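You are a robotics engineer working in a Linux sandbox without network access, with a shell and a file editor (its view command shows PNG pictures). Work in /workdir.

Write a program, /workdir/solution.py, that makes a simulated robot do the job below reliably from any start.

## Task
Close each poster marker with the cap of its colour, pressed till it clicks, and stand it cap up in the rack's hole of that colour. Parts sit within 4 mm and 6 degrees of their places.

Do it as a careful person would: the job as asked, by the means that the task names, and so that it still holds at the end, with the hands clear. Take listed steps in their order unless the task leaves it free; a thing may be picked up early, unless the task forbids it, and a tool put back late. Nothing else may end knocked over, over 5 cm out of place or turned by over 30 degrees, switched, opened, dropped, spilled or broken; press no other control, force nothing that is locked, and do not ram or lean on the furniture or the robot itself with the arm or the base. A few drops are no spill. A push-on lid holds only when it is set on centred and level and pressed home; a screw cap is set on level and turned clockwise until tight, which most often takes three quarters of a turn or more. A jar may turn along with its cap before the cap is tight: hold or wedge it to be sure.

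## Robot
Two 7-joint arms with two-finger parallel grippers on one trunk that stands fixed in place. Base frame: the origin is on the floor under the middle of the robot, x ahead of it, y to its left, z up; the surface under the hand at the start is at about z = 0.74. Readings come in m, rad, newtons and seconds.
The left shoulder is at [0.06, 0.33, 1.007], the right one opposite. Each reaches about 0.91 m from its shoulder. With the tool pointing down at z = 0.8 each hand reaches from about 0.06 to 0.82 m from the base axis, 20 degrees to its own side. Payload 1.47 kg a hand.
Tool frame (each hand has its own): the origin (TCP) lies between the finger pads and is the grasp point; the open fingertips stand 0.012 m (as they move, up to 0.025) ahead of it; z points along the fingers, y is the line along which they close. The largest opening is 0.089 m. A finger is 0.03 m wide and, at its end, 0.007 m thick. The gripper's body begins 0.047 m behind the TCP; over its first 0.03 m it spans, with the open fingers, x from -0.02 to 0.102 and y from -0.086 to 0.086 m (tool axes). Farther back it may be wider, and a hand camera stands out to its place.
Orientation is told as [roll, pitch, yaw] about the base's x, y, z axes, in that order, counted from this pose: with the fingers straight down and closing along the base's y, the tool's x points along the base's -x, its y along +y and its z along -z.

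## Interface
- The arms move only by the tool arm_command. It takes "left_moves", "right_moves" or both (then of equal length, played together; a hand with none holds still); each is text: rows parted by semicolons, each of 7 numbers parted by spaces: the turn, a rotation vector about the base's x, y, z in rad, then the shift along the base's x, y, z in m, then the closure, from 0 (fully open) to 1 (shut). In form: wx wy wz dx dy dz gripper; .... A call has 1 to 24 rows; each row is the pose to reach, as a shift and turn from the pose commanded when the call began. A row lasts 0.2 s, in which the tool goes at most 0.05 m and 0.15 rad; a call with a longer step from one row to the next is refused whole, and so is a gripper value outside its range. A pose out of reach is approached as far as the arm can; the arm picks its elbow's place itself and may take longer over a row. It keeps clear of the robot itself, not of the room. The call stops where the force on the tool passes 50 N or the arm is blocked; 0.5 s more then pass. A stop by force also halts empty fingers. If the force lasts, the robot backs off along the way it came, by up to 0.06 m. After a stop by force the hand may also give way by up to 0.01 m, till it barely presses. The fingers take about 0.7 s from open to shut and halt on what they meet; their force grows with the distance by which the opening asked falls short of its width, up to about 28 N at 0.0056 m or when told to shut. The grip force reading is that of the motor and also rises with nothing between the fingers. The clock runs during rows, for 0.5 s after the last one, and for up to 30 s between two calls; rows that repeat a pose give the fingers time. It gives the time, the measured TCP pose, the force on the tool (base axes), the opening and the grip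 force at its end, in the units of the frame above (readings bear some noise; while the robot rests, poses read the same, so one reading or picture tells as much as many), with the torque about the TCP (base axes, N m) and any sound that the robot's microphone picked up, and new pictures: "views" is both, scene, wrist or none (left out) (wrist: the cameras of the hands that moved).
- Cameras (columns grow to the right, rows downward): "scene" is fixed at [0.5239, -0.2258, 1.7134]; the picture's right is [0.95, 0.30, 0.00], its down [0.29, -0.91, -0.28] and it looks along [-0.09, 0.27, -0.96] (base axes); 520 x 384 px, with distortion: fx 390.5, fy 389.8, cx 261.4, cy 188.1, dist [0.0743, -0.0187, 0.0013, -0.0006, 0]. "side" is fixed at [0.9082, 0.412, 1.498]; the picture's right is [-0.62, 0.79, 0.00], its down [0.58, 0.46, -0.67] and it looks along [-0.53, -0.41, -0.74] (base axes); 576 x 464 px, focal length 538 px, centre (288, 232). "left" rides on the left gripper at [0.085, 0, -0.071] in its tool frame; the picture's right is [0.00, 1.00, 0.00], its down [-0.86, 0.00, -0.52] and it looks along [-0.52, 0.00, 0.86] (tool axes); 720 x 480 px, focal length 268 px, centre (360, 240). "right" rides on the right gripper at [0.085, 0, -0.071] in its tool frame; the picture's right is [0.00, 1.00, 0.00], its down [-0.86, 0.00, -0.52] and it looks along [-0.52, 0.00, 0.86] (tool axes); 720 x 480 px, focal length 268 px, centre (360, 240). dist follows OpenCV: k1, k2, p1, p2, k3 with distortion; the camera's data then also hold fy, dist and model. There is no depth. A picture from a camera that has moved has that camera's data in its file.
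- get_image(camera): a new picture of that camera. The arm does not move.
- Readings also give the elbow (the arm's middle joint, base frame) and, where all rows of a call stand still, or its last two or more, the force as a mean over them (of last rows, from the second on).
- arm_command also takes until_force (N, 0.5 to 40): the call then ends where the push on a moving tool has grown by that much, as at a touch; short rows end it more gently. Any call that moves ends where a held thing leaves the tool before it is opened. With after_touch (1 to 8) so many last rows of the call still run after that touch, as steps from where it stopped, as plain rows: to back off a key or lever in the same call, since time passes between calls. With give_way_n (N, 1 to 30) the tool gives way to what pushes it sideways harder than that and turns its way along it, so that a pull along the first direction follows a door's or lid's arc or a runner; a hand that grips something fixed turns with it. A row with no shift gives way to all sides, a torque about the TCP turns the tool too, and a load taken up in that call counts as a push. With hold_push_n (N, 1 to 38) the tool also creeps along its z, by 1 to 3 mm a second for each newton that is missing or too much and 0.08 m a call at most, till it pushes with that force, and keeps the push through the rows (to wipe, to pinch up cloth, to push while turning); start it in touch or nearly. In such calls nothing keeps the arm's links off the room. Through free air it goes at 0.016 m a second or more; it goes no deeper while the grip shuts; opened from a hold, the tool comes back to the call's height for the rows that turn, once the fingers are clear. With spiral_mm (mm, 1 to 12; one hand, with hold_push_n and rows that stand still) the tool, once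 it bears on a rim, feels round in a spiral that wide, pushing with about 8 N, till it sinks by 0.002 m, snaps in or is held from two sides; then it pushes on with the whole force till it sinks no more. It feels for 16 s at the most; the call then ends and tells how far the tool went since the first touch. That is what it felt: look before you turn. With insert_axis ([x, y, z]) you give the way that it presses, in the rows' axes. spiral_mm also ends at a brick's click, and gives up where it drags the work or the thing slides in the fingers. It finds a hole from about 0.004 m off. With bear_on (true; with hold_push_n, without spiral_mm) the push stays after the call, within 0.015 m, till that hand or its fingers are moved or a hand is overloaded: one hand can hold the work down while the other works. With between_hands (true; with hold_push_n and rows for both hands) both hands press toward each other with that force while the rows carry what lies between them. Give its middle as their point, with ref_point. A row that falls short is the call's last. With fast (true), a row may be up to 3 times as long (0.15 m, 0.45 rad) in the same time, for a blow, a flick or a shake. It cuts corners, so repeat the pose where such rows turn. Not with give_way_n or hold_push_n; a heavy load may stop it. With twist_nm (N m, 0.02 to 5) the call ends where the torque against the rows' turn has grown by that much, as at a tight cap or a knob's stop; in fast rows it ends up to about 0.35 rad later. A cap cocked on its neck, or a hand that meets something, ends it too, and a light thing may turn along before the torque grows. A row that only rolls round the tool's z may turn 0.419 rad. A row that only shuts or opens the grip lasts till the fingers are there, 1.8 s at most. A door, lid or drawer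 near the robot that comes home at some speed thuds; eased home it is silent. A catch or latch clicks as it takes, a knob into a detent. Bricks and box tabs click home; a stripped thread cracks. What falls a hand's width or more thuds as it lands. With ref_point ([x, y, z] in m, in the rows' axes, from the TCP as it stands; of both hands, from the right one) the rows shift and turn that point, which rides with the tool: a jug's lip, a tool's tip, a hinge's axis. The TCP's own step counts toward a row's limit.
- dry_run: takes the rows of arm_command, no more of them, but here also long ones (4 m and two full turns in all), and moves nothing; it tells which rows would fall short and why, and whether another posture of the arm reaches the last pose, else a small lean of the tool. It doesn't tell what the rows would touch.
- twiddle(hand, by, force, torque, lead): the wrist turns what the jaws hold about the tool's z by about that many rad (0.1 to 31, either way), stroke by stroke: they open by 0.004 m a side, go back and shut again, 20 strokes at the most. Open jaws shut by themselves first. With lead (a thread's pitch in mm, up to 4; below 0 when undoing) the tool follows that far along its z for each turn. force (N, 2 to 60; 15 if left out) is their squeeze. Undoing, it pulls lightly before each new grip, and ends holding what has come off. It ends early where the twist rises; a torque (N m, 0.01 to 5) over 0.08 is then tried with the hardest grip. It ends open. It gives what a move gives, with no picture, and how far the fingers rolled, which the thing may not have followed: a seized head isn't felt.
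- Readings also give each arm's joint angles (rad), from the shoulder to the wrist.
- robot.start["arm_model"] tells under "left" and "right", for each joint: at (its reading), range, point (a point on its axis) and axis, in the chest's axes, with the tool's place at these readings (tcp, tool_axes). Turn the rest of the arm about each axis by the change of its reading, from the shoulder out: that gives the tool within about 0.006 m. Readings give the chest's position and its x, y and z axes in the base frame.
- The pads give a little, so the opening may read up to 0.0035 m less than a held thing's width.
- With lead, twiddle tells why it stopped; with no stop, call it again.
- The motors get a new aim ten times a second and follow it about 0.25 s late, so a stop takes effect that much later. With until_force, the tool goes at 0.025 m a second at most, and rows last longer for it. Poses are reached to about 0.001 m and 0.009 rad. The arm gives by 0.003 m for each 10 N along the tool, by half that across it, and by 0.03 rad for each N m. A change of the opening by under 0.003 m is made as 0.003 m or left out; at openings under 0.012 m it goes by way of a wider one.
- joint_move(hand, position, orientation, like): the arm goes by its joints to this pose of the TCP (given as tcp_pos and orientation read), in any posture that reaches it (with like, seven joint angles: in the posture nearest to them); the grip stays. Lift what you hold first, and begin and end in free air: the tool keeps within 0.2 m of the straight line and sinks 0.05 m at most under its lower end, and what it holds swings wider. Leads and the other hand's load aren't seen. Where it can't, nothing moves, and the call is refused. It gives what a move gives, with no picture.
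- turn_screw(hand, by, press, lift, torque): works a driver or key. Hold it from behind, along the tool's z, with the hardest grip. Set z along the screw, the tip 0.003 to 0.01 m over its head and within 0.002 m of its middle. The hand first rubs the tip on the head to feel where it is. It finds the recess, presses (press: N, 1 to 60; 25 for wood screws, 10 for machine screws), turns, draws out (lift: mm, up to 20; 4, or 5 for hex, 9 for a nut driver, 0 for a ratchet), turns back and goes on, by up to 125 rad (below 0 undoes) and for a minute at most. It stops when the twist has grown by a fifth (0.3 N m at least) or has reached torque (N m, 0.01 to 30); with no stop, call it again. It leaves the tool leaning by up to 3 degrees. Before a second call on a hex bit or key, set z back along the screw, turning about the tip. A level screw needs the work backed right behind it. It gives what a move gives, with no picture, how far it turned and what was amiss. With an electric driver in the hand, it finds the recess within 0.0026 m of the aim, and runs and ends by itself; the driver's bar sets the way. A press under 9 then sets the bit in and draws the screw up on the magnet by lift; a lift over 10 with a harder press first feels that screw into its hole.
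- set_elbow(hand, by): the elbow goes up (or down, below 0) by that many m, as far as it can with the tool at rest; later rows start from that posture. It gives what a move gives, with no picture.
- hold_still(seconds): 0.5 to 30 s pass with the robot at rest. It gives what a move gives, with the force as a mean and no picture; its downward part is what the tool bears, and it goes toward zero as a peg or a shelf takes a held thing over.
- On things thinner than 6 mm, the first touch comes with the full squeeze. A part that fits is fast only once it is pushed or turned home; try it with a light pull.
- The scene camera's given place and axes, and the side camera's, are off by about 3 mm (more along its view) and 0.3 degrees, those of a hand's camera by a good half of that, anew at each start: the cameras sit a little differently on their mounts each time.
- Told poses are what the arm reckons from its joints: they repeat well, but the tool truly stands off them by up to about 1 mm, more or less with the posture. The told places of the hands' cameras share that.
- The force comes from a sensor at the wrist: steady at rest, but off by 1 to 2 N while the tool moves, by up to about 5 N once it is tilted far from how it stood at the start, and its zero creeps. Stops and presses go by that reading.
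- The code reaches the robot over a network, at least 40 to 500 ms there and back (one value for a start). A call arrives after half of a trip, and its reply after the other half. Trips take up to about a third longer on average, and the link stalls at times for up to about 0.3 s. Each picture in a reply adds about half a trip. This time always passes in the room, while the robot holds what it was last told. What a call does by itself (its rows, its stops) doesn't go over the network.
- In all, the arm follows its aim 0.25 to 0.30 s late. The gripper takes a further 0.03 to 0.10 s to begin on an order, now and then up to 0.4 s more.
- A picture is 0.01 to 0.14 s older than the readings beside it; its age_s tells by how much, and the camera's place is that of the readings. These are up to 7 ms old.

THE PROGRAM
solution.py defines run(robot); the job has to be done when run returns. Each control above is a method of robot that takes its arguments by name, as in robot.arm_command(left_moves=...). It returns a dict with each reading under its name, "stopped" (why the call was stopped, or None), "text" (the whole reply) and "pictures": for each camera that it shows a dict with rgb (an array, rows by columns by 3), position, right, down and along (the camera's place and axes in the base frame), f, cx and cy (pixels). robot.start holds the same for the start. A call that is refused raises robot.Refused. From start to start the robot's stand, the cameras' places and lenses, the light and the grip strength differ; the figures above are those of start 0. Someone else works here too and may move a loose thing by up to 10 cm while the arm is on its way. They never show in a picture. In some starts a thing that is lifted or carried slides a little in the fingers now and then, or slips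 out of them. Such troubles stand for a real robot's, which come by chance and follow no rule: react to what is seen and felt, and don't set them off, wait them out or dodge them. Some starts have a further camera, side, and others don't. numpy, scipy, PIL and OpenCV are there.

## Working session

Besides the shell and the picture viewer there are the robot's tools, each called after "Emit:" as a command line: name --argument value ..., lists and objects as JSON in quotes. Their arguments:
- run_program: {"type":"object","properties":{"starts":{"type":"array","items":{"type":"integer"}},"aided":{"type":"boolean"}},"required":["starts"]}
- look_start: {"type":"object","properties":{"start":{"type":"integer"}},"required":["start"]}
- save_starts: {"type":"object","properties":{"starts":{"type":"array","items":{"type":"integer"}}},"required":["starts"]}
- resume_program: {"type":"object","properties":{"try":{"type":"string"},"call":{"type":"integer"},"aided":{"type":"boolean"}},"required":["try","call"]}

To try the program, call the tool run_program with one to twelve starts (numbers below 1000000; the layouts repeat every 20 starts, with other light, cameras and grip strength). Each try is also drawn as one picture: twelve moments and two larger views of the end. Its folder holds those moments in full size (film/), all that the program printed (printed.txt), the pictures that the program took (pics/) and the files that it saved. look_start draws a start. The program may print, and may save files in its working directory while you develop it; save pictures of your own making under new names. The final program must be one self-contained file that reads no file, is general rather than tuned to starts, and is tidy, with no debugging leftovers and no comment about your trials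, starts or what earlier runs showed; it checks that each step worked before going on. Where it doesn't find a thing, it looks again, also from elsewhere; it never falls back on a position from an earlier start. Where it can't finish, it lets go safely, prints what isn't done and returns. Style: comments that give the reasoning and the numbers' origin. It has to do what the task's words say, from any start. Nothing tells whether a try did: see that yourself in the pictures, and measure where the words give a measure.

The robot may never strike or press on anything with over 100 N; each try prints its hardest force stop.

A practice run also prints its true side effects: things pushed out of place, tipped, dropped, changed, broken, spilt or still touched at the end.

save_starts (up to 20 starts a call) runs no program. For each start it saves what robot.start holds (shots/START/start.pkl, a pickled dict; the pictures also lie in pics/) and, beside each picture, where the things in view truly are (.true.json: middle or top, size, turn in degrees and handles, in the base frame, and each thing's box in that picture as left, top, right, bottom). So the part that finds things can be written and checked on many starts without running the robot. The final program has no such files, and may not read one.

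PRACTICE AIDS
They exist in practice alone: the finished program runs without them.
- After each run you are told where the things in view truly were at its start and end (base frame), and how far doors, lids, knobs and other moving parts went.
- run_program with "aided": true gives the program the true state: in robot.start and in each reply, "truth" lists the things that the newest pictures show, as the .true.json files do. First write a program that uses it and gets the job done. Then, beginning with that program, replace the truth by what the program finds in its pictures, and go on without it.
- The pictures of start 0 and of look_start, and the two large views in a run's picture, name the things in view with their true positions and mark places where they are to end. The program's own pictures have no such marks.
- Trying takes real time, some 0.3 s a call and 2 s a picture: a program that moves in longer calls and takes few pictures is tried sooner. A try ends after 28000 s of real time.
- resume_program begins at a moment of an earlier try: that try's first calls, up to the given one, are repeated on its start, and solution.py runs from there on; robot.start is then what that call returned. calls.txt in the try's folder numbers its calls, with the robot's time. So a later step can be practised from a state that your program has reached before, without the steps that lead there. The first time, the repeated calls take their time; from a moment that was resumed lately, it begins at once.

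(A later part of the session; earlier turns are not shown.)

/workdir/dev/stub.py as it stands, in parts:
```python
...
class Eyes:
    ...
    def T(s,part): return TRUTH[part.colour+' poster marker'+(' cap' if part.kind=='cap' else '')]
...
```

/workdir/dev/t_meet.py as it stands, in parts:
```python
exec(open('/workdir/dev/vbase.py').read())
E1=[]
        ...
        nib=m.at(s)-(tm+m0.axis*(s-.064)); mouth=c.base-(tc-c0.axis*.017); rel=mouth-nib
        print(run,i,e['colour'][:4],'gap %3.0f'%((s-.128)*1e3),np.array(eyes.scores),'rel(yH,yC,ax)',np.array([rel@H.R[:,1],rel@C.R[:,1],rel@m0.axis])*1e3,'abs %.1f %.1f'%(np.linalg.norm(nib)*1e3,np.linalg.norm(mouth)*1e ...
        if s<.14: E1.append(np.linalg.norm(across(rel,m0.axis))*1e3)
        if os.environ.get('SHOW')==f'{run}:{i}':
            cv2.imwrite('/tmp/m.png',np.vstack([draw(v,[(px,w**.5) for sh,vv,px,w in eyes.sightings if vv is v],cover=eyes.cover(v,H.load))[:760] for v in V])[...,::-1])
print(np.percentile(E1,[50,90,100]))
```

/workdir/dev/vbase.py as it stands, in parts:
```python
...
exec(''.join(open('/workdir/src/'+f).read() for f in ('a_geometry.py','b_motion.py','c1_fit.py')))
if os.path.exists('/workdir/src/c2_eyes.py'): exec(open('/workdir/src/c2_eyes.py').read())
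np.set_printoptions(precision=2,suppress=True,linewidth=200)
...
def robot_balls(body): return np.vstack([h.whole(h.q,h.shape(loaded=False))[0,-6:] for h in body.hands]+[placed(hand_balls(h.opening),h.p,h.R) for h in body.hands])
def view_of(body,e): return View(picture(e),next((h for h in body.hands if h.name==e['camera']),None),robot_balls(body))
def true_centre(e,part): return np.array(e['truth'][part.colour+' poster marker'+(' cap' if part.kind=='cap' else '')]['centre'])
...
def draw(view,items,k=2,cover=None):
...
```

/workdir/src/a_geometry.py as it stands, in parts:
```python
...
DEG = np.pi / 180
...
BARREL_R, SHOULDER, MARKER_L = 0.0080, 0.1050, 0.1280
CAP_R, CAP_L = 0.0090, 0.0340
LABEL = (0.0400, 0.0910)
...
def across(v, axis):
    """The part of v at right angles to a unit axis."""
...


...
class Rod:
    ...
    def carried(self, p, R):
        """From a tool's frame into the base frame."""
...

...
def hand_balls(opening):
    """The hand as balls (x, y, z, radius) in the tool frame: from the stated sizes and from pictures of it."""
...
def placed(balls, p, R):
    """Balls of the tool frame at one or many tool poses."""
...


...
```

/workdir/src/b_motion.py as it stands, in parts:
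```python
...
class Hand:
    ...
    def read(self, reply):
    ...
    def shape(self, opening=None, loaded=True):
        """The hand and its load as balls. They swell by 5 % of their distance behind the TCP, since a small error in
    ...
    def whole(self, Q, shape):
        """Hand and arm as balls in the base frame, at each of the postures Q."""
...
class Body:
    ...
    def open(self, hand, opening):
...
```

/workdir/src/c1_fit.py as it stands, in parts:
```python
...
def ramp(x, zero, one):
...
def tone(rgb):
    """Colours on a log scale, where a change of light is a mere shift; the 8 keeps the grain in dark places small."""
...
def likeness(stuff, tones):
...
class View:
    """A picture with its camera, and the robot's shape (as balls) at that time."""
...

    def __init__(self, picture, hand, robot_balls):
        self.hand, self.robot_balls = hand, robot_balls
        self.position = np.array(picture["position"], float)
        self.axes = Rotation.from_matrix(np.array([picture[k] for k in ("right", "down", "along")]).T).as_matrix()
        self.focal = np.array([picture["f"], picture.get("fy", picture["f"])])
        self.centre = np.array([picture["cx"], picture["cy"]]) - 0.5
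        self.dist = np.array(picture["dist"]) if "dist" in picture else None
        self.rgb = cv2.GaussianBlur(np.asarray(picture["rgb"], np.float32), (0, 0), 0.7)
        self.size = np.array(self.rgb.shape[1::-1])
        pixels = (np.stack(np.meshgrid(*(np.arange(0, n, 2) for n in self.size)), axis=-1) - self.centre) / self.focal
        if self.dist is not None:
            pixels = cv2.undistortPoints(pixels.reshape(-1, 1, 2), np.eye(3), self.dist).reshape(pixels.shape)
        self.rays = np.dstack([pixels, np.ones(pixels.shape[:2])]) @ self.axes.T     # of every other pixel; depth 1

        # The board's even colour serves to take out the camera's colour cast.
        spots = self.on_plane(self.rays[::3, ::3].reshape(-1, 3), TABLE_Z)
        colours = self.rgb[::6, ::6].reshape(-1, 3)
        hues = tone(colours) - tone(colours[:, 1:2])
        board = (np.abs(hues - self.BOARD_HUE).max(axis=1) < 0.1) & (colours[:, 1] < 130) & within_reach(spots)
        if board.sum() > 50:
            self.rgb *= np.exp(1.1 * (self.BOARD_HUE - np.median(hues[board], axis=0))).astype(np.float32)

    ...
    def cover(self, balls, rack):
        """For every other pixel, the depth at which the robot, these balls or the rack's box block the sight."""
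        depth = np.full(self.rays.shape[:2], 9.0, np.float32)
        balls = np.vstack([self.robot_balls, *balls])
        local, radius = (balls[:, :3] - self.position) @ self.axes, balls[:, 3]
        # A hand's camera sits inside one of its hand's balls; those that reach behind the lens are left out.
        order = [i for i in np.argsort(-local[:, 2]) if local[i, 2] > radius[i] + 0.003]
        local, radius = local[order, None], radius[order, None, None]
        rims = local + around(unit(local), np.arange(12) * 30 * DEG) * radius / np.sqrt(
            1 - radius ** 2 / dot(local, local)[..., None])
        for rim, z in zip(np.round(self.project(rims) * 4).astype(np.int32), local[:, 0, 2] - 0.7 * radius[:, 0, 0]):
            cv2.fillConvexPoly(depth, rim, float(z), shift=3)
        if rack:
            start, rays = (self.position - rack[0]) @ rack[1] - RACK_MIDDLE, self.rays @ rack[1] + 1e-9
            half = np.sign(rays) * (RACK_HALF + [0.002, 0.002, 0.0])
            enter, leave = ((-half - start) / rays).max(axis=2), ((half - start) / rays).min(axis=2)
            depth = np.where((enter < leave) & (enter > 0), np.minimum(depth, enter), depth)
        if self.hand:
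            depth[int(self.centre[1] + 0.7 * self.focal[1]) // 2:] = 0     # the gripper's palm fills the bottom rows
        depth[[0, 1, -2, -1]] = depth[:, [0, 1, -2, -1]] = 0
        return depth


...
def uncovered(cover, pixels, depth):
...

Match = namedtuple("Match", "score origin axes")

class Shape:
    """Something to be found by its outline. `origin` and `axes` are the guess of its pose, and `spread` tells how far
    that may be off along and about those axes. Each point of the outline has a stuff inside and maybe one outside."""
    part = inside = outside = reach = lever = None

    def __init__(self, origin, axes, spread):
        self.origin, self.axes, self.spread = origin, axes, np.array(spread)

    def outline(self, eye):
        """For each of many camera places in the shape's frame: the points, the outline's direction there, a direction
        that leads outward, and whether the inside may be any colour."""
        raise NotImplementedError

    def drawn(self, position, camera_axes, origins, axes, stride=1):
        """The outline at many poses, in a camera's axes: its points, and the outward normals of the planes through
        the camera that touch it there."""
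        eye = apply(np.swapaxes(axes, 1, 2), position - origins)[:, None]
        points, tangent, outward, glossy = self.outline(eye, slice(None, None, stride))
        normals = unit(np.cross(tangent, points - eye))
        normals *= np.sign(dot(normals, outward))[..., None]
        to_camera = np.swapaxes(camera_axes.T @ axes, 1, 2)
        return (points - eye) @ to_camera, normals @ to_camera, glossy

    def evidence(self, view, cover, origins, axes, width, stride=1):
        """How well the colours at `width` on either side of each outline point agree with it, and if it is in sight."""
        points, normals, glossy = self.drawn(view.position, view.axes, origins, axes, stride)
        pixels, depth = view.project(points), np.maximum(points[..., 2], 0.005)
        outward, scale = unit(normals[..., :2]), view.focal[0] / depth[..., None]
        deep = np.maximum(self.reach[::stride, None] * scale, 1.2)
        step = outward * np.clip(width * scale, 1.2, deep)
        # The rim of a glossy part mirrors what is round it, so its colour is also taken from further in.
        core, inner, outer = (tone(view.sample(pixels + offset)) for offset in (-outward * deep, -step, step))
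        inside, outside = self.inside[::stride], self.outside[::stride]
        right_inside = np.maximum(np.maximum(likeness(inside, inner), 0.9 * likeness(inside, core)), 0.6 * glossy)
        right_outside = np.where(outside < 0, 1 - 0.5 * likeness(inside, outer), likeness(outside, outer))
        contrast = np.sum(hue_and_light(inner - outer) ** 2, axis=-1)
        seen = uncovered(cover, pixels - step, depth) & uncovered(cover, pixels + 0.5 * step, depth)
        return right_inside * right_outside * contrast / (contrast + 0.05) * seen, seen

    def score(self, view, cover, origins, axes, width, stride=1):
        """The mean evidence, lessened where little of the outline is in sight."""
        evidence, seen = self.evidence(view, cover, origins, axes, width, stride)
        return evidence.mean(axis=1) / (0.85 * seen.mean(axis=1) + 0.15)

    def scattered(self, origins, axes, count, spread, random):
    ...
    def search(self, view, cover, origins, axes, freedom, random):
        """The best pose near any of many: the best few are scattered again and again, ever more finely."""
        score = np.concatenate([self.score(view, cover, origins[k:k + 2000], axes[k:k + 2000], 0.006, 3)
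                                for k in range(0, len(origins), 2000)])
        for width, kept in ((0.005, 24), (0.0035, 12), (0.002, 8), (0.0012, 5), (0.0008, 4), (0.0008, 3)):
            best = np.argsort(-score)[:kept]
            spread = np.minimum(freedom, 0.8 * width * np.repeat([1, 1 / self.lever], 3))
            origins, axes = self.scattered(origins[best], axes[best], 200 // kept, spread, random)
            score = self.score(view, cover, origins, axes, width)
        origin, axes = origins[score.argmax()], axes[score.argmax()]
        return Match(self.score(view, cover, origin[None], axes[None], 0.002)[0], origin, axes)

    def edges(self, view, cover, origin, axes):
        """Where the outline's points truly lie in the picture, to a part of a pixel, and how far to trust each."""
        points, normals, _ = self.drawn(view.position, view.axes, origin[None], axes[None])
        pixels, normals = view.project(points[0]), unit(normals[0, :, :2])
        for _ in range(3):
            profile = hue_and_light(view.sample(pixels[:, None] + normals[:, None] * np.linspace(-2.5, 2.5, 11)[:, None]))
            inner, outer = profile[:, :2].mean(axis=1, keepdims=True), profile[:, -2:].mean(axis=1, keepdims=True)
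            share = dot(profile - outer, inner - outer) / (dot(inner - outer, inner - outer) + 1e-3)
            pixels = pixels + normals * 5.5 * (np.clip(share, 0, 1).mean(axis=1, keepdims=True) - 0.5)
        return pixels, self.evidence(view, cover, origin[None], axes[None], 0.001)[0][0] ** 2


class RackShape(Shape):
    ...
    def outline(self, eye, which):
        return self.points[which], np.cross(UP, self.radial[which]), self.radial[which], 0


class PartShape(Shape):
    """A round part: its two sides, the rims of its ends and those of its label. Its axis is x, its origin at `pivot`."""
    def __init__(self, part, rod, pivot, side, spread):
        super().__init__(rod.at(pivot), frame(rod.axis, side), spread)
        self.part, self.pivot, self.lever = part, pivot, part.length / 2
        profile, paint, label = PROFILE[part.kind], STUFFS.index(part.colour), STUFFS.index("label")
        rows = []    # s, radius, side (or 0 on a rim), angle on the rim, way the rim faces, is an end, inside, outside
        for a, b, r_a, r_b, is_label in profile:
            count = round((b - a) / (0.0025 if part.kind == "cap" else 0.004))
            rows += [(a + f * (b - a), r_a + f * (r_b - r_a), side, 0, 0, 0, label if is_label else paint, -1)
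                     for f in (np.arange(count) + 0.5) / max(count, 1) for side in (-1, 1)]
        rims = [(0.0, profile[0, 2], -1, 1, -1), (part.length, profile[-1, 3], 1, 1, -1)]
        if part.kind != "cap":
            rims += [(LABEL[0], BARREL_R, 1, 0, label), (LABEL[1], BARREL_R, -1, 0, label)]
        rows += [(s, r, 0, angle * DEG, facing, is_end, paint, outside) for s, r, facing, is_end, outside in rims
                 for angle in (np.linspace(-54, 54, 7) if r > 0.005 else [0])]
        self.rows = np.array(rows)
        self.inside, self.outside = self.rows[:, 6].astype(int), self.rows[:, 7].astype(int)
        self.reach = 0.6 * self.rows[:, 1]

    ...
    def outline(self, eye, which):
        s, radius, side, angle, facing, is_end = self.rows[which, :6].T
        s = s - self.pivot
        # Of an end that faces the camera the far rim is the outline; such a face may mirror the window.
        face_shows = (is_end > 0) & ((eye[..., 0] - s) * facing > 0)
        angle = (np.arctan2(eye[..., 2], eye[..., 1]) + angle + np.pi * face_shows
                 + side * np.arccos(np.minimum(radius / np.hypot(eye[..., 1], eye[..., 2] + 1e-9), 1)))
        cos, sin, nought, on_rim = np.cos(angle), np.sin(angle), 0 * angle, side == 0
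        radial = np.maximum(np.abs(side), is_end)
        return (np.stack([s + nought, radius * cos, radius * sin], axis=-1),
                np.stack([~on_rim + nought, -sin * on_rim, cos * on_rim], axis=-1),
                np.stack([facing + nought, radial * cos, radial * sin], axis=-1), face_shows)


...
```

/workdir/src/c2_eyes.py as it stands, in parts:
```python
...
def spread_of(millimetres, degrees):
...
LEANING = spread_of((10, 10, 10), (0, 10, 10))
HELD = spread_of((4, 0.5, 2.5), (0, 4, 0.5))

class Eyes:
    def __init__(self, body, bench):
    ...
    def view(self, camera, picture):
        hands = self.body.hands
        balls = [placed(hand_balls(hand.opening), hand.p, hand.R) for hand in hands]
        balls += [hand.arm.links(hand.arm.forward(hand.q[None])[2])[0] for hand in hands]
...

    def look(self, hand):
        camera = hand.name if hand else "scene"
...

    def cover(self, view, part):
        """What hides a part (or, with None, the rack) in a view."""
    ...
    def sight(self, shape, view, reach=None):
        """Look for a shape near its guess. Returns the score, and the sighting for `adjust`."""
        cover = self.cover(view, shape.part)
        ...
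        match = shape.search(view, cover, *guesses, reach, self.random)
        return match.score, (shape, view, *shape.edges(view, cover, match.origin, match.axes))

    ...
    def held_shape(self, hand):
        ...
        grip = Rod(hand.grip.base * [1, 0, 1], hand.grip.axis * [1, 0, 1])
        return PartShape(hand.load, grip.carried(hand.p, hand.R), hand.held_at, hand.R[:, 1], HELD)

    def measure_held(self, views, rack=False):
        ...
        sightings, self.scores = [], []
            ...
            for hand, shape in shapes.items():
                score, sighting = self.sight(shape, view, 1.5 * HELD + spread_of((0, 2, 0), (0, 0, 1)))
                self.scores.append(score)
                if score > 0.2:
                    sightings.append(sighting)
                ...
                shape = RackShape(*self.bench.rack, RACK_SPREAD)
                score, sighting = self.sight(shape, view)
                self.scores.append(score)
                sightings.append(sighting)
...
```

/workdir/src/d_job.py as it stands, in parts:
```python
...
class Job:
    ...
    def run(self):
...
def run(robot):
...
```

View /tmp/m.png

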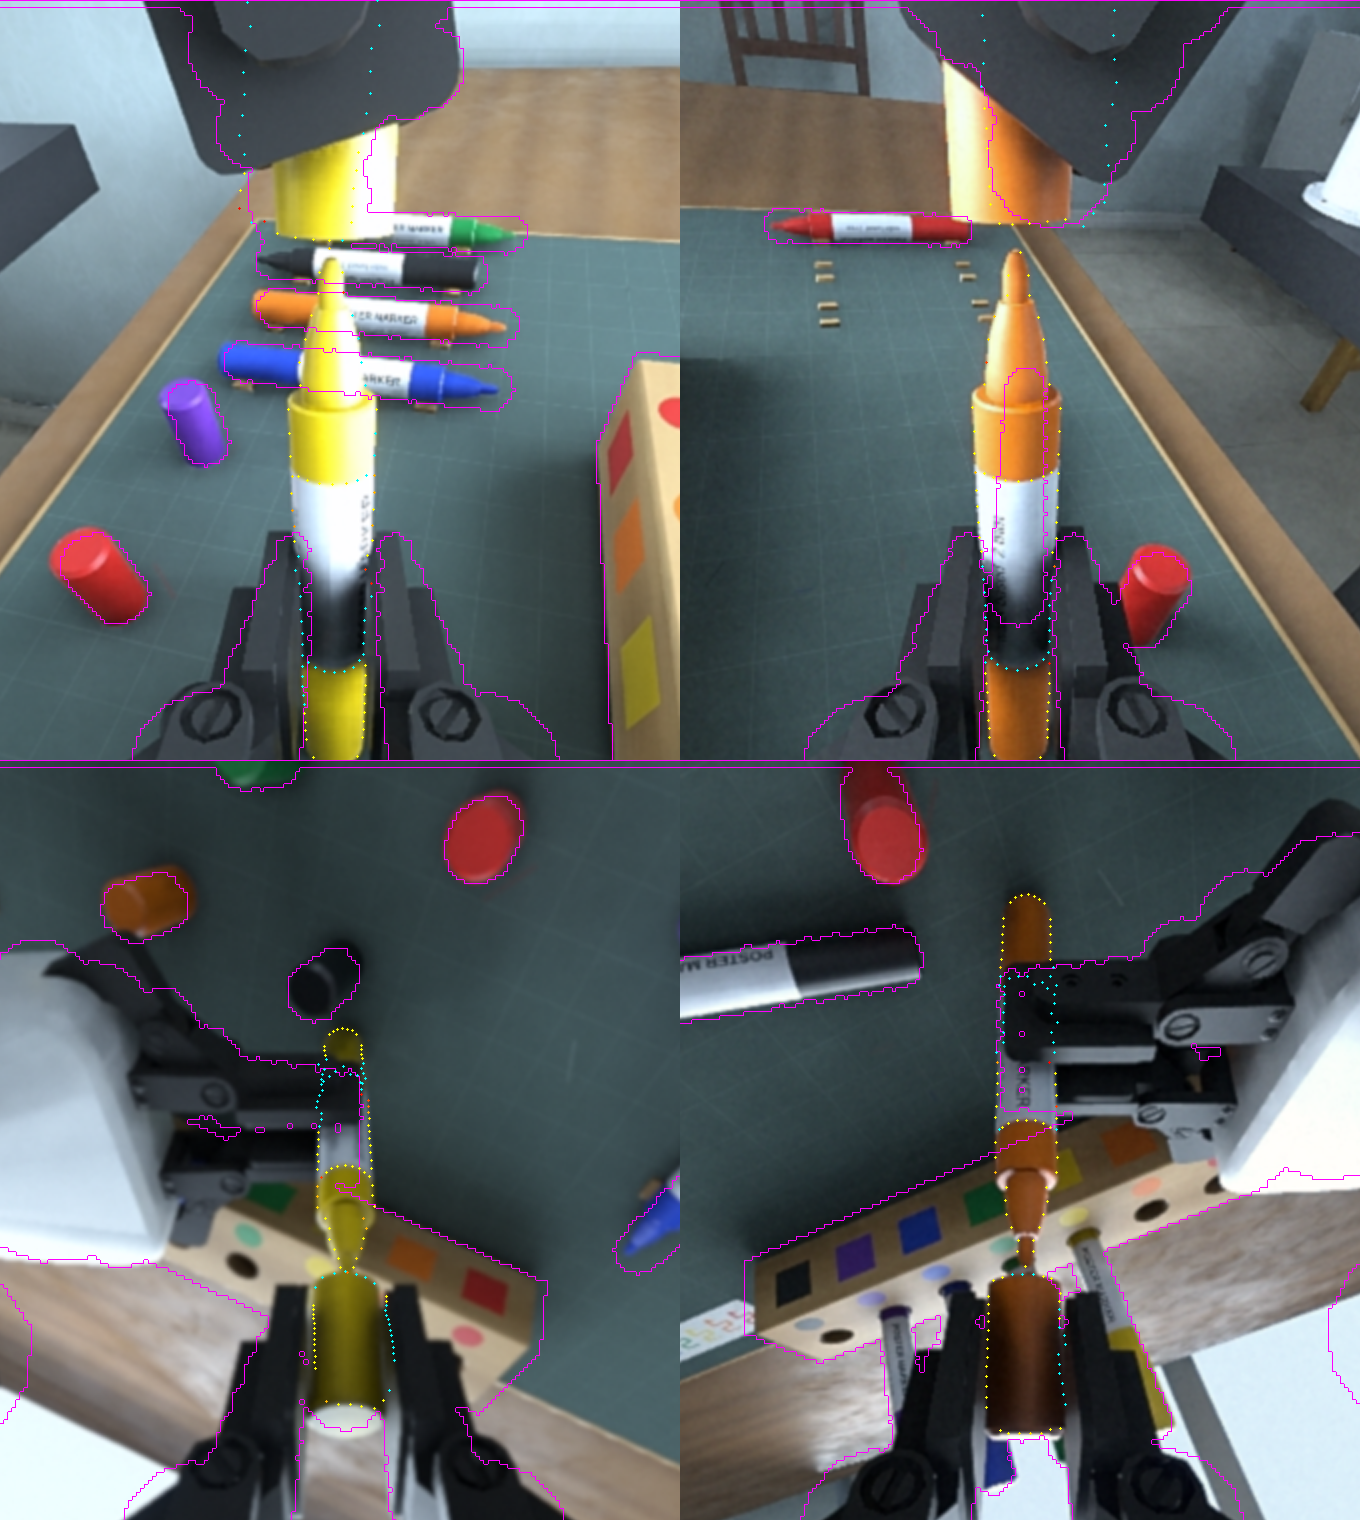

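```bash
cd /workdir && python3 - <<'E'
s=open('src/c1_fit.py').read()
s=s.replace('''        points, tangent, outward, glossy = self.outline(eye, slice(None, None, stride))''','''        points, tangent, outward, glossy, shown = self.outline(eye, slice(None, None, stride))''')
s=s.replace("normals @ to_camera, glossy\n","normals @ to_camera, glossy, shown\n")
s=s.replace("        points, normals, glossy = self.drawn(","        points, normals, glossy, shown = self.drawn(")
s=s.replace("points, normals, _ = self.drawn(view.position, view.axes, origin[None], axes[None])","points, normals = self.drawn(view.position, view.axes, origin[None], axes[None])[:2]")
s=s.replace('''        right_inside = np.maximum(np.maximum(likeness(inside, inner), 0.9 * likeness(inside, core)), 0.6 * glossy)
''','''        doubt = np.maximum(0.6 * glossy, self.lenience * (1 + ramp(inner.max(axis=-1), tone(215.0), tone(240.0))))
        right_inside = np.maximum(np.maximum(likeness(inside, inner), 0.9 * likeness(inside, core)), doubt)
''')
s=s.replace("seen = uncovered(cover, pixels - step, depth) &","seen = shown & uncovered(cover, pixels - step, depth) &")
s=s.replace('''        """The mean evidence, lessened where little of the outline is in sight."""
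        evidence, seen = self.evidence(view, cover, origins, axes, width, stride)
        return evidence.mean(axis=1) / (0.85 * seen.mean(axis=1) + 0.15)
''','''        evidence, seen = self.evidence(view, cover, origins, axes, width, stride)
        return np.mean(evidence + 0.1 * ~seen, axis=1)
''')
s=s.replace('''        return Match(self.score(view, cover, origin[None], axes[None], 0.002)[0], origin, axes)
''','''        evidence, seen = self.evidence(view, cover, origin[None], axes[None], 0.002)
        return Match(evidence.sum() / (seen.sum() + 2), seen.mean(), origin, axes)
''')
s=s.replace('"score origin axes"','"score seen origin axes"')
s=s.replace("    part = inside = outside = reach = lever = None\n","    part = inside = outside = reach = lever = None\n    lenience = 0.0\n")
s=s.replace("self.radial[which], 0\n","self.radial[which], 0, True\n")
s=s.replace('''            rims += [(LABEL[0], BARREL_R, 1, 0, label), (LABEL[1], BARREL_R, -1, 0, label)]
''','''            rims += [(LABEL[0], BARREL_R, 1, 0, label), (LABEL[1], BARREL_R, -1, 0, label)]
        else:
            rims += [(part.length - 0.0005, CAP_R - 0.0005, 1, -1, -1)]
''')
s=s.replace('''        face_shows = (is_end > 0) & ((eye[..., 0] - s) * facing > 0)
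''','''        beyond = (eye[..., 0] - s) * facing > 0
        face_shows = (is_end > 0) & beyond
''')
s=s.replace("radial = np.maximum(np.abs(side), is_end)","radial = np.maximum(np.abs(side), is_end)")
s=s.replace("axis=-1), face_shows)","axis=-1), face_shows, (is_end >= 0) | beyond)")
open('src/c1_fit.py','w').write(s)
s=open('src/c2_eyes.py').read()
s=s.replace('''        return PartShape(hand.load, grip.carried(hand.p, hand.R), hand.held_at, hand.R[:, 1], HELD)
''','''        shape = PartShape(hand.load, grip.carried(hand.p, hand.R), hand.held_at, hand.R[:, 1], HELD)
        shape.lenience = 0.35
        return shape
''')
s=s.replace("return match.score, (shape,","return match, (shape,")
s=s.replace('''                score, sighting = self.sight(shape, view, 1.5 * HELD + spread_of((0, 2, 0), (0, 0, 1)))
                self.scores.append(score)
                if score > 0.2:''','''                match, sighting = self.sight(shape, view, 1.5 * HELD + spread_of((0, 2, 0), (0, 0, 1)))
                self.scores += [match.score, match.seen]
                if match.score > 0.4 and match.seen > 0.2:''')
s=s.replace('''                score, sighting = self.sight(shape, view)
                self.scores.append(score)''','''                match, sighting = self.sight(shape, view)
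                self.scores += [match.score, match.seen]''')
open('src/c2_eyes.py','w').write(s)
E
python3 dev/t_meet.py 012_start2 012_start3 012_start4 012_start5 | awk '{$1=substr($1,10)}1' | sed 's/rel(yH,yC,ax)//' | tee /tmp/o.txt | python3 -c "
import sys,re
for l in sys.stdin:
    m=re.findall(r'\[([^\]]*)\]',l)
    if len(m)<2: print(l); continue
    r=[float(x) for x in m[1].split()]; a=float(l.split()[-1])
    if max(abs(r[0]),abs(r[1]))>1.3 or a>1.5 or 'blac' in l: print(l,end='')
"
```

```text
2 6 blac gap 28 [0.57 0.84 0.44 0.06 0.68 0.7 0.69 0.74]  [ 0.38 -1.14 0.53] abs 1.1 1.6 ang 0.1 2.4
2 8 blac gap 4 [0.59 0.8 0.39 0.47 0.73 0.72 0.57 0.72]  [ 2.41 -1.25 -1.27] abs 1.4 2.3 ang 0.1 4.6
2 15 purp gap 29 [0.79 0.19 0.76 0.81 0.93 0.66 0.85 0.7 ]  [-0.46 -0.06 -1.36] abs 2.0 3.4 ang 0.3 11.3
2 27 blue gap 29 [0.73 0.76 0.28 0.3 0.79 0.73 0.77 0.74]  [ 7.65 -1. -0.39] abs 0.9 7.4 ang 0.3 4.8
2 38 gree gap 29 [0.77 0.8 0. 0. 0.84 0.69 0.78 0.74]  [ 0.34 0.12 -0.15] abs 1.3 1.1 ang 0.1 1.6
2 63 oran gap 28 [0.8 0.79 0.3 0.23 0.83 0.66 0.8 0.66]  [ 2.38 1.47 -2.39] abs 1.4 2.5 ang 0.7 1.9
2 65 oran gap 4 [0.8 0.79 0.79 0.36 0.83 0.6 0.77 0.74]  [ 1.25 0.9 -0.27] abs 1.4 0.7 ang 0.7 3.6
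2 74 red gap 29 [0.64 0.09 0.74 0.78 0.78 0.62 0.82 0.71]  [ 0.64 -0.2 -1.39] abs 1.5 2.6 ang 0.2 3.5
2 76 red gap 5 [0.8 0.38 0.75 0.76 0.75 0.64 0.84 0.76]  [-1.2 -0.81 0.8 ] abs 1.8 1.4 ang 0.1 2.6
2 78 red gap 5 [0.78 0.38 0.73 0.77 0.76 0.6 0.76 0.8 ]  [-0.4 -0.52 0.76] abs 1.9 1.1 ang 0.1 2.4
3 6 blue gap 28 [0.73 0.84 0.8 0.19 0.85 0.67 0.86 0.53]  [0.81 0.31 1.22] abs 0.2 1.5 ang 0.2 4.6
3 8 blue gap 6 [0.72 0.84 0.69 0.38 0.84 0.69 0.84 0.6 ]  [0.35 0.22 1.75] abs 0.3 1.7 ang 0.1 3.2
3 10 blue gap 4 [0.75 0.78 0.66 0.4 0.87 0.67 0.8 0.53]  [-0.02 0.28 1.22] abs 0.4 1.0 ang 0.2 1.8
3 17 purp gap 27 [0.77 0.17 0.76 0.77 0.88 0.77 0.81 0.72]  [-0.87 0.4 0.35] abs 1.2 1.5 ang 0.1 3.0
3 21 purp gap 5 [0.87 0.43 0.77 0.77 0.83 0.7 0.85 0.7 ]  [-0.93 -0.54 1.13] abs 1.5 0.8 ang 0.2 1.6
3 29 gree gap 29 [0.77 0.78 0. 0. 0.81 0.66 0.82 0.64]  [-0.6 1.12 -0.26] abs 0.8 0.7 ang 0.6 11.4
3 43 yell gap 28 [0.24 0.21 0.71 0.79 0.8 0.64 0.83 0.72]  [0.5 1.05 0.59] abs 2.3 2.1 ang 0.1 3.2
3 52 oran gap 29 [0.76 0.84 0.69 0.11 0.85 0.69 0.75 0.66]  [-5.89 0.44 -0.86] abs 1.4 4.6 ang 0.5 2.4
3 61 red gap 29 [0.23 0.32 0.75 0.73 0.77 0.57 0.8 0.67]  [ 1.16 0.66 -1.06] abs 0.9 1.7 ang 0.2 3.1
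3 70 blac gap 28 [0.43 0.49 0.58 0.77 0.51 0.7 0.74 0.37]  [ 2.11 0.25 -0.31] abs 1.7 2.9 ang 0.2 1.3
3 72 blac gap 5 [0.86 0.34 0.58 0.78 0.61 0.66 0.65 0.47]  [ 0.37 -0.42 1.49] abs 1.8 0.5 ang 0.2 1.0
4 8 yell gap 5 [0.6 0.38 0.68 0.81 0.73 0.94 0.72 0.8 ]  [ 0.03 -1.37 0.3 ] abs 2.2 1.7 ang 0.2 0.1
4 15 oran gap 28 [0.76 0.8 0.77 0.19 0.75 0.79 0.81 0.74]  [-0.12 0.52 -6.47] abs 1.4 5.4 ang 0.5 7.2
4 25 gree gap 29 [0.73 0.83 0. 0. 0.68 0.78 0.73 0.77]  [-1.95 0.24 0.59] abs 0.1 1.9 ang 0.5 1.1
4 37 red gap 28 [0.81 0.19 0.75 0.8 0.8 0.64 0.77 0.78]  [ 0.22 0.29 -0.32] abs 1.8 2.1 ang 0.4 2.0
4 64 blac gap 31 [0.6 0.81 0.39 0.4 0.64 0.9 0.6 0.72]  [ 1.03 -0.03 -6.19] abs 0.4 6.5 ang 0.2 5.9
4 66 blac gap 4 [0.58 0.8 0.55 0.32 0.66 0.88 0.62 0.72]  [ 0.05 -0.81 -0.29] abs 0.6 1.4 ang 0.2 2.7
4 68 blac gap 5 [0.6 0.8 0.57 0.36 0.64 0.87 0.64 0.74]  [ 2.04 -0.94 -3.66] abs 0.4 4.7 ang 0.3 16.0
5 6 blue gap 29 [0.77 0.79 0.76 0.15 0.83 0.69 0.85 0.49]  [-0.3 -0.61 0.45] abs 1.1 0.6 ang 0.1 2.6
5 15 purp gap 29 [0. 0. 0.76 0.8 0.79 0.55 0.78 0.72]  [ 0.41 0.31 -1.36] abs 0.6 1.3 ang 0.2 2.5
5 28 gree gap 29 [0.76 0.77 0. 0. 0.83 0.67 0.72 0.64]  [-0.12 -2.07 0.76] abs 1.7 1.0 ang 0.4 3.6
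5 30 gree gap 5 [0.77 0.78 0.83 0.38 0.82 0.72 0.69 0.66]  [-0.44 -1.76 0.6 ] abs 1.3 1.0 ang 0.4 0.1
5 42 yell gap 28 [0.35 0.17 0.71 0.77 0.84 0.98 0.82 0.62]  [-1.89 -1.68 -2.97] abs 2.2 1.8 ang 0.1 2.3
5 51 oran gap 27 [0.72 0.79 0.65 0.19 0.8 0.78 0.75 0.57]  [ 0.99 -0.18 1.48] abs 0.3 1.9 ang 0.5 2.7
5 53 oran gap 5 [0.72 0.8 0.49 1. 0.81 0.81 0.72 0.57]  [ 0.77 -0.22 1.1 ] abs 0.4 1.7 ang 0.4 2.7
5 62 red gap 29 [0.24 0.28 0.77 0.77 0.86 1. 0.82 0.64]  [-3.34 -2.09 0.24] abs 2.2 2.9 ang 0.4 2.1
5 72 blac gap 28 [0.59 0.79 0.35 0.6 0.62 0.63 0.5 0.68]  [-0.55 0.19 1.49] abs 1.2 1.8 ang 0.2 0.4
5 74 blac gap 5 [0.6 0.77 0.38 0.51 0.63 0.64 0.43 0.62]  [-2.33 -0.35 4.17] abs 0.8 4.8 ang 0.5 3.6
 1.57 3.03]
```

```bash
cd /workdir && python3 - <<'E'
s=open('src/c1_fit.py').read()
s=s.replace('''        balls = np.vstack([self.robot_balls, *balls])
        local, radius = (balls[:, :3] - self.position) @ self.axes, balls[:, 3]
''','''        balls = np.vstack([self.own_balls, self.robot_balls, *balls])
        local, radius = (balls[:, :3] - self.position) @ self.axes, balls[:, 3]
        # The camera's own fingers also spoil the outline of what lies just before them.
        front = local[:, 2] - 0.7 * radius - 0.015 * (np.arange(len(balls)) < len(self.own_balls))
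''')
s=s.replace("order = [i for i in np.argsort(-local[:, 2]) if","order = [i for i in np.argsort(-front) if")
s=s.replace("local[:, 0, 2] - 0.7 * radius[:, 0, 0]):","front[order]):")
s=s.replace('''    def __init__(self, picture, hand, robot_balls):
        self.hand, self.robot_balls = hand, robot_balls
''','''    def __init__(self, picture, hand, hands):
        self.hand = hand
        self.own_balls = placed(hand_balls(hand.opening), hand.p, hand.R) if hand else np.zeros((0, 4))
        self.robot_balls = np.vstack([other.whole(other.q, np.zeros((0, 4)))[0] for other in hands] + [
            placed(hand_balls(other.opening) + [0, 0, 0, 0.0015], other.p, other.R) for other in hands if other is not hand])
''')
open('src/c1_fit.py','w').write(s)
s=open('src/c2_eyes.py').read()
a=s.index("        balls = [placed(hand_balls"); b=s.index("    def look(self")
s=s[:a]+"        return View(picture, next((hand for hand in hands if hand.name == camera), None), hands)\n\n"+s[b:]
s=s.replace("HELD = spread_of((4, 0.5, 2.5), (0, 4, 0.5))","HELD = spread_of((3, 0.5, 2), (0, 2.5, 0.5))")
s=s.replace("1.5 * HELD + spread_of((0, 2, 0), (0, 0, 1))","spread_of((5, 2.5, 4), (0, 5, 1.5))")
open('src/c2_eyes.py','w').write(s)
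s=open('dev/vbase.py').read()
s=s.replace("None),robot_balls(body))","None),body.hands)")
open('dev/vbase.py','w').write(s)
s=open('dev/t_meet.py').read()
s=s.replace("        print(run,i,","        if os.environ.get('ALL') or np.linalg.norm(across(rel,m0.axis))>(.0016 if s<.14 else .003) or c.axis@c0.axis<np.cos(2*DEG) or e['colour']=='black': print(run[-1],i,").replace("'rel(yH,yC,ax)',","")
s=s.replace("        if os.environ.get('SHOW')==f'{run}:{i}':\n            cv2.imwrite('/tmp/m.png',np.vstack([draw(v,[(px,w**.5) for sh,vv,px,w in eyes.sightings if vv is v],cover=eyes.cover(v,H.load))[:760] for v in V])[...,::-1])",
"        if f'{run[-1]}:{i}' in os.environ.get('SHOW','').split():\n            T.append(np.vstack([draw(v,[(px,w**.5) for sh,vv,px,w in eyes.sightings if vv is v],k=3,cover=eyes.cover(v,H.load))[a:b,880:1280] for v,a,b in zip(V,(0,500),(600,1150))]))")
s=s.replace("E1=[]","E1=[];T=[]")+"if T: cv2.imwrite('/tmp/m.png',np.hstack(T)[...,::-1])\n"
open('dev/t_meet.py','w').write(s)
E
python3 dev/t_meet.py 012_start2 012_start3 012_start4 012_start5
```

```text
2 6 blac gap  28 [0.58 0.77 0.51 0.11 0.7  0.67 0.74 0.68] [ 0.34 -1.43  0.49] abs 1.0 1.6 ang 0.1 0.9
2 8 blac gap   4 [0.56 0.77 0.41 0.38 0.75 0.66 0.58 0.7 ] [ 0.35 -0.82  0.87] abs 1.1 0.6 ang 0.1 0.7
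2 15 purp gap  29 [0.78 0.17 0.74 0.76 0.93 0.64 0.89 0.65] [0.36 0.04 0.57] abs 2.1 1.7 ang 0.2 2.1
2 27 blue gap  29 [0.75 0.76 0.27 0.3  0.83 0.66 0.72 0.53] [-0.02 -0.1   0.3 ] abs 0.3 0.3 ang 0.3 3.7
2 38 gree gap  29 [0.77 0.78 0.   0.   0.84 0.66 0.78 0.72] [ 0.07  0.08 -0.3 ] abs 1.2 1.2 ang 0.1 3.2
2 65 oran gap   4 [0.8  0.77 0.82 0.28 0.85 0.58 0.79 0.53] [ 1.2   1.26 -0.29] abs 1.7 0.8 ang 0.7 1.3
2 74 red gap  29 [0.71 0.11 0.76 0.76 0.79 0.55 0.87 0.62] [ 0.17 -0.43 -0.75] abs 1.7 2.1 ang 0.1 2.9
2 76 red gap   5 [0.86 0.34 0.77 0.74 0.77 0.55 0.84 0.7 ] [-0.88 -0.71  0.83] abs 1.7 1.0 ang 0.1 2.2
3 6 blue gap  28 [0.68 0.83 0.8  0.19 0.85 0.64 0.87 0.6 ] [-0.72  0.27  0.65] abs 0.3 0.7 ang 0.2 4.0
3 29 gree gap  29 [0.76 0.78 0.   0.   0.83 0.64 0.83 0.66] [-1.86  1.32  0.32] abs 1.0 1.5 ang 0.7 2.1
3 43 yell gap  28 [0.21 0.26 0.69 0.73 0.81 0.62 0.86 0.66] [0.08 0.76 0.23] abs 2.0 2.0 ang 0.0 2.8
3 52 oran gap  29 [0.74 0.79 0.   0.   0.86 0.66 0.74 0.68] [-4.05  0.1  -0.03] abs 0.9 3.2 ang 0.3 0.8
3 70 blac gap  28 [0.39 0.55 0.62 0.76 0.78 0.57 0.74 0.37] [-0.08  0.43  1.98] abs 1.8 0.9 ang 0.1 0.4
3 72 blac gap   5 [0.81 0.26 0.6  0.76 0.72 0.36 0.68 0.41] [ 0.38 -0.36  1.33] abs 1.7 0.5 ang 0.3 0.8
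4 64 blac gap  31 [0.53 0.92 0.39 0.36 0.63 0.87 0.61 0.72] [ 0.13 -0.43 -3.49] abs 0.9 3.4 ang 0.2 1.2
4 66 blac gap   4 [0.57 0.87 0.55 0.28 0.67 0.87 0.63 0.7 ] [-0.08 -0.78 -0.26] abs 0.6 1.3 ang 0.1 2.0
4 68 blac gap   5 [0.53 0.92 0.57 0.28 0.67 0.84 0.64 0.72] [ 0.31 -0.83 -0.39] abs 0.4 1.5 ang 0.2 2.1
5 53 oran gap   5 [0.74 0.78 0.84 0.3  0.87 0.67 0.75 0.57] [ 1.95 -0.37  1.44] abs 0.3 2.6 ang 0.3 1.6
5 62 red gap  29 [0.24 0.3  0.75 0.72 0.75 0.64 0.82 0.57] [ 0.81 -1.4  -1.15] abs 1.6 1.4 ang 0.4 2.4
5 72 blac gap  28 [0.57 0.76 0.3  0.49 0.65 0.59 0.47 0.57] [-1.15 -0.68  1.89] abs 0.7 2.1 ang 0.3 0.3
5 74 blac gap   5 [0.59 0.73 0.51 0.3  0.61 0.58 0.42 0.64] [-0.41 -0.78  1.55] abs 0.6 1.4 ang 0.4 0.1
[0.57 1.12 1.98]
```

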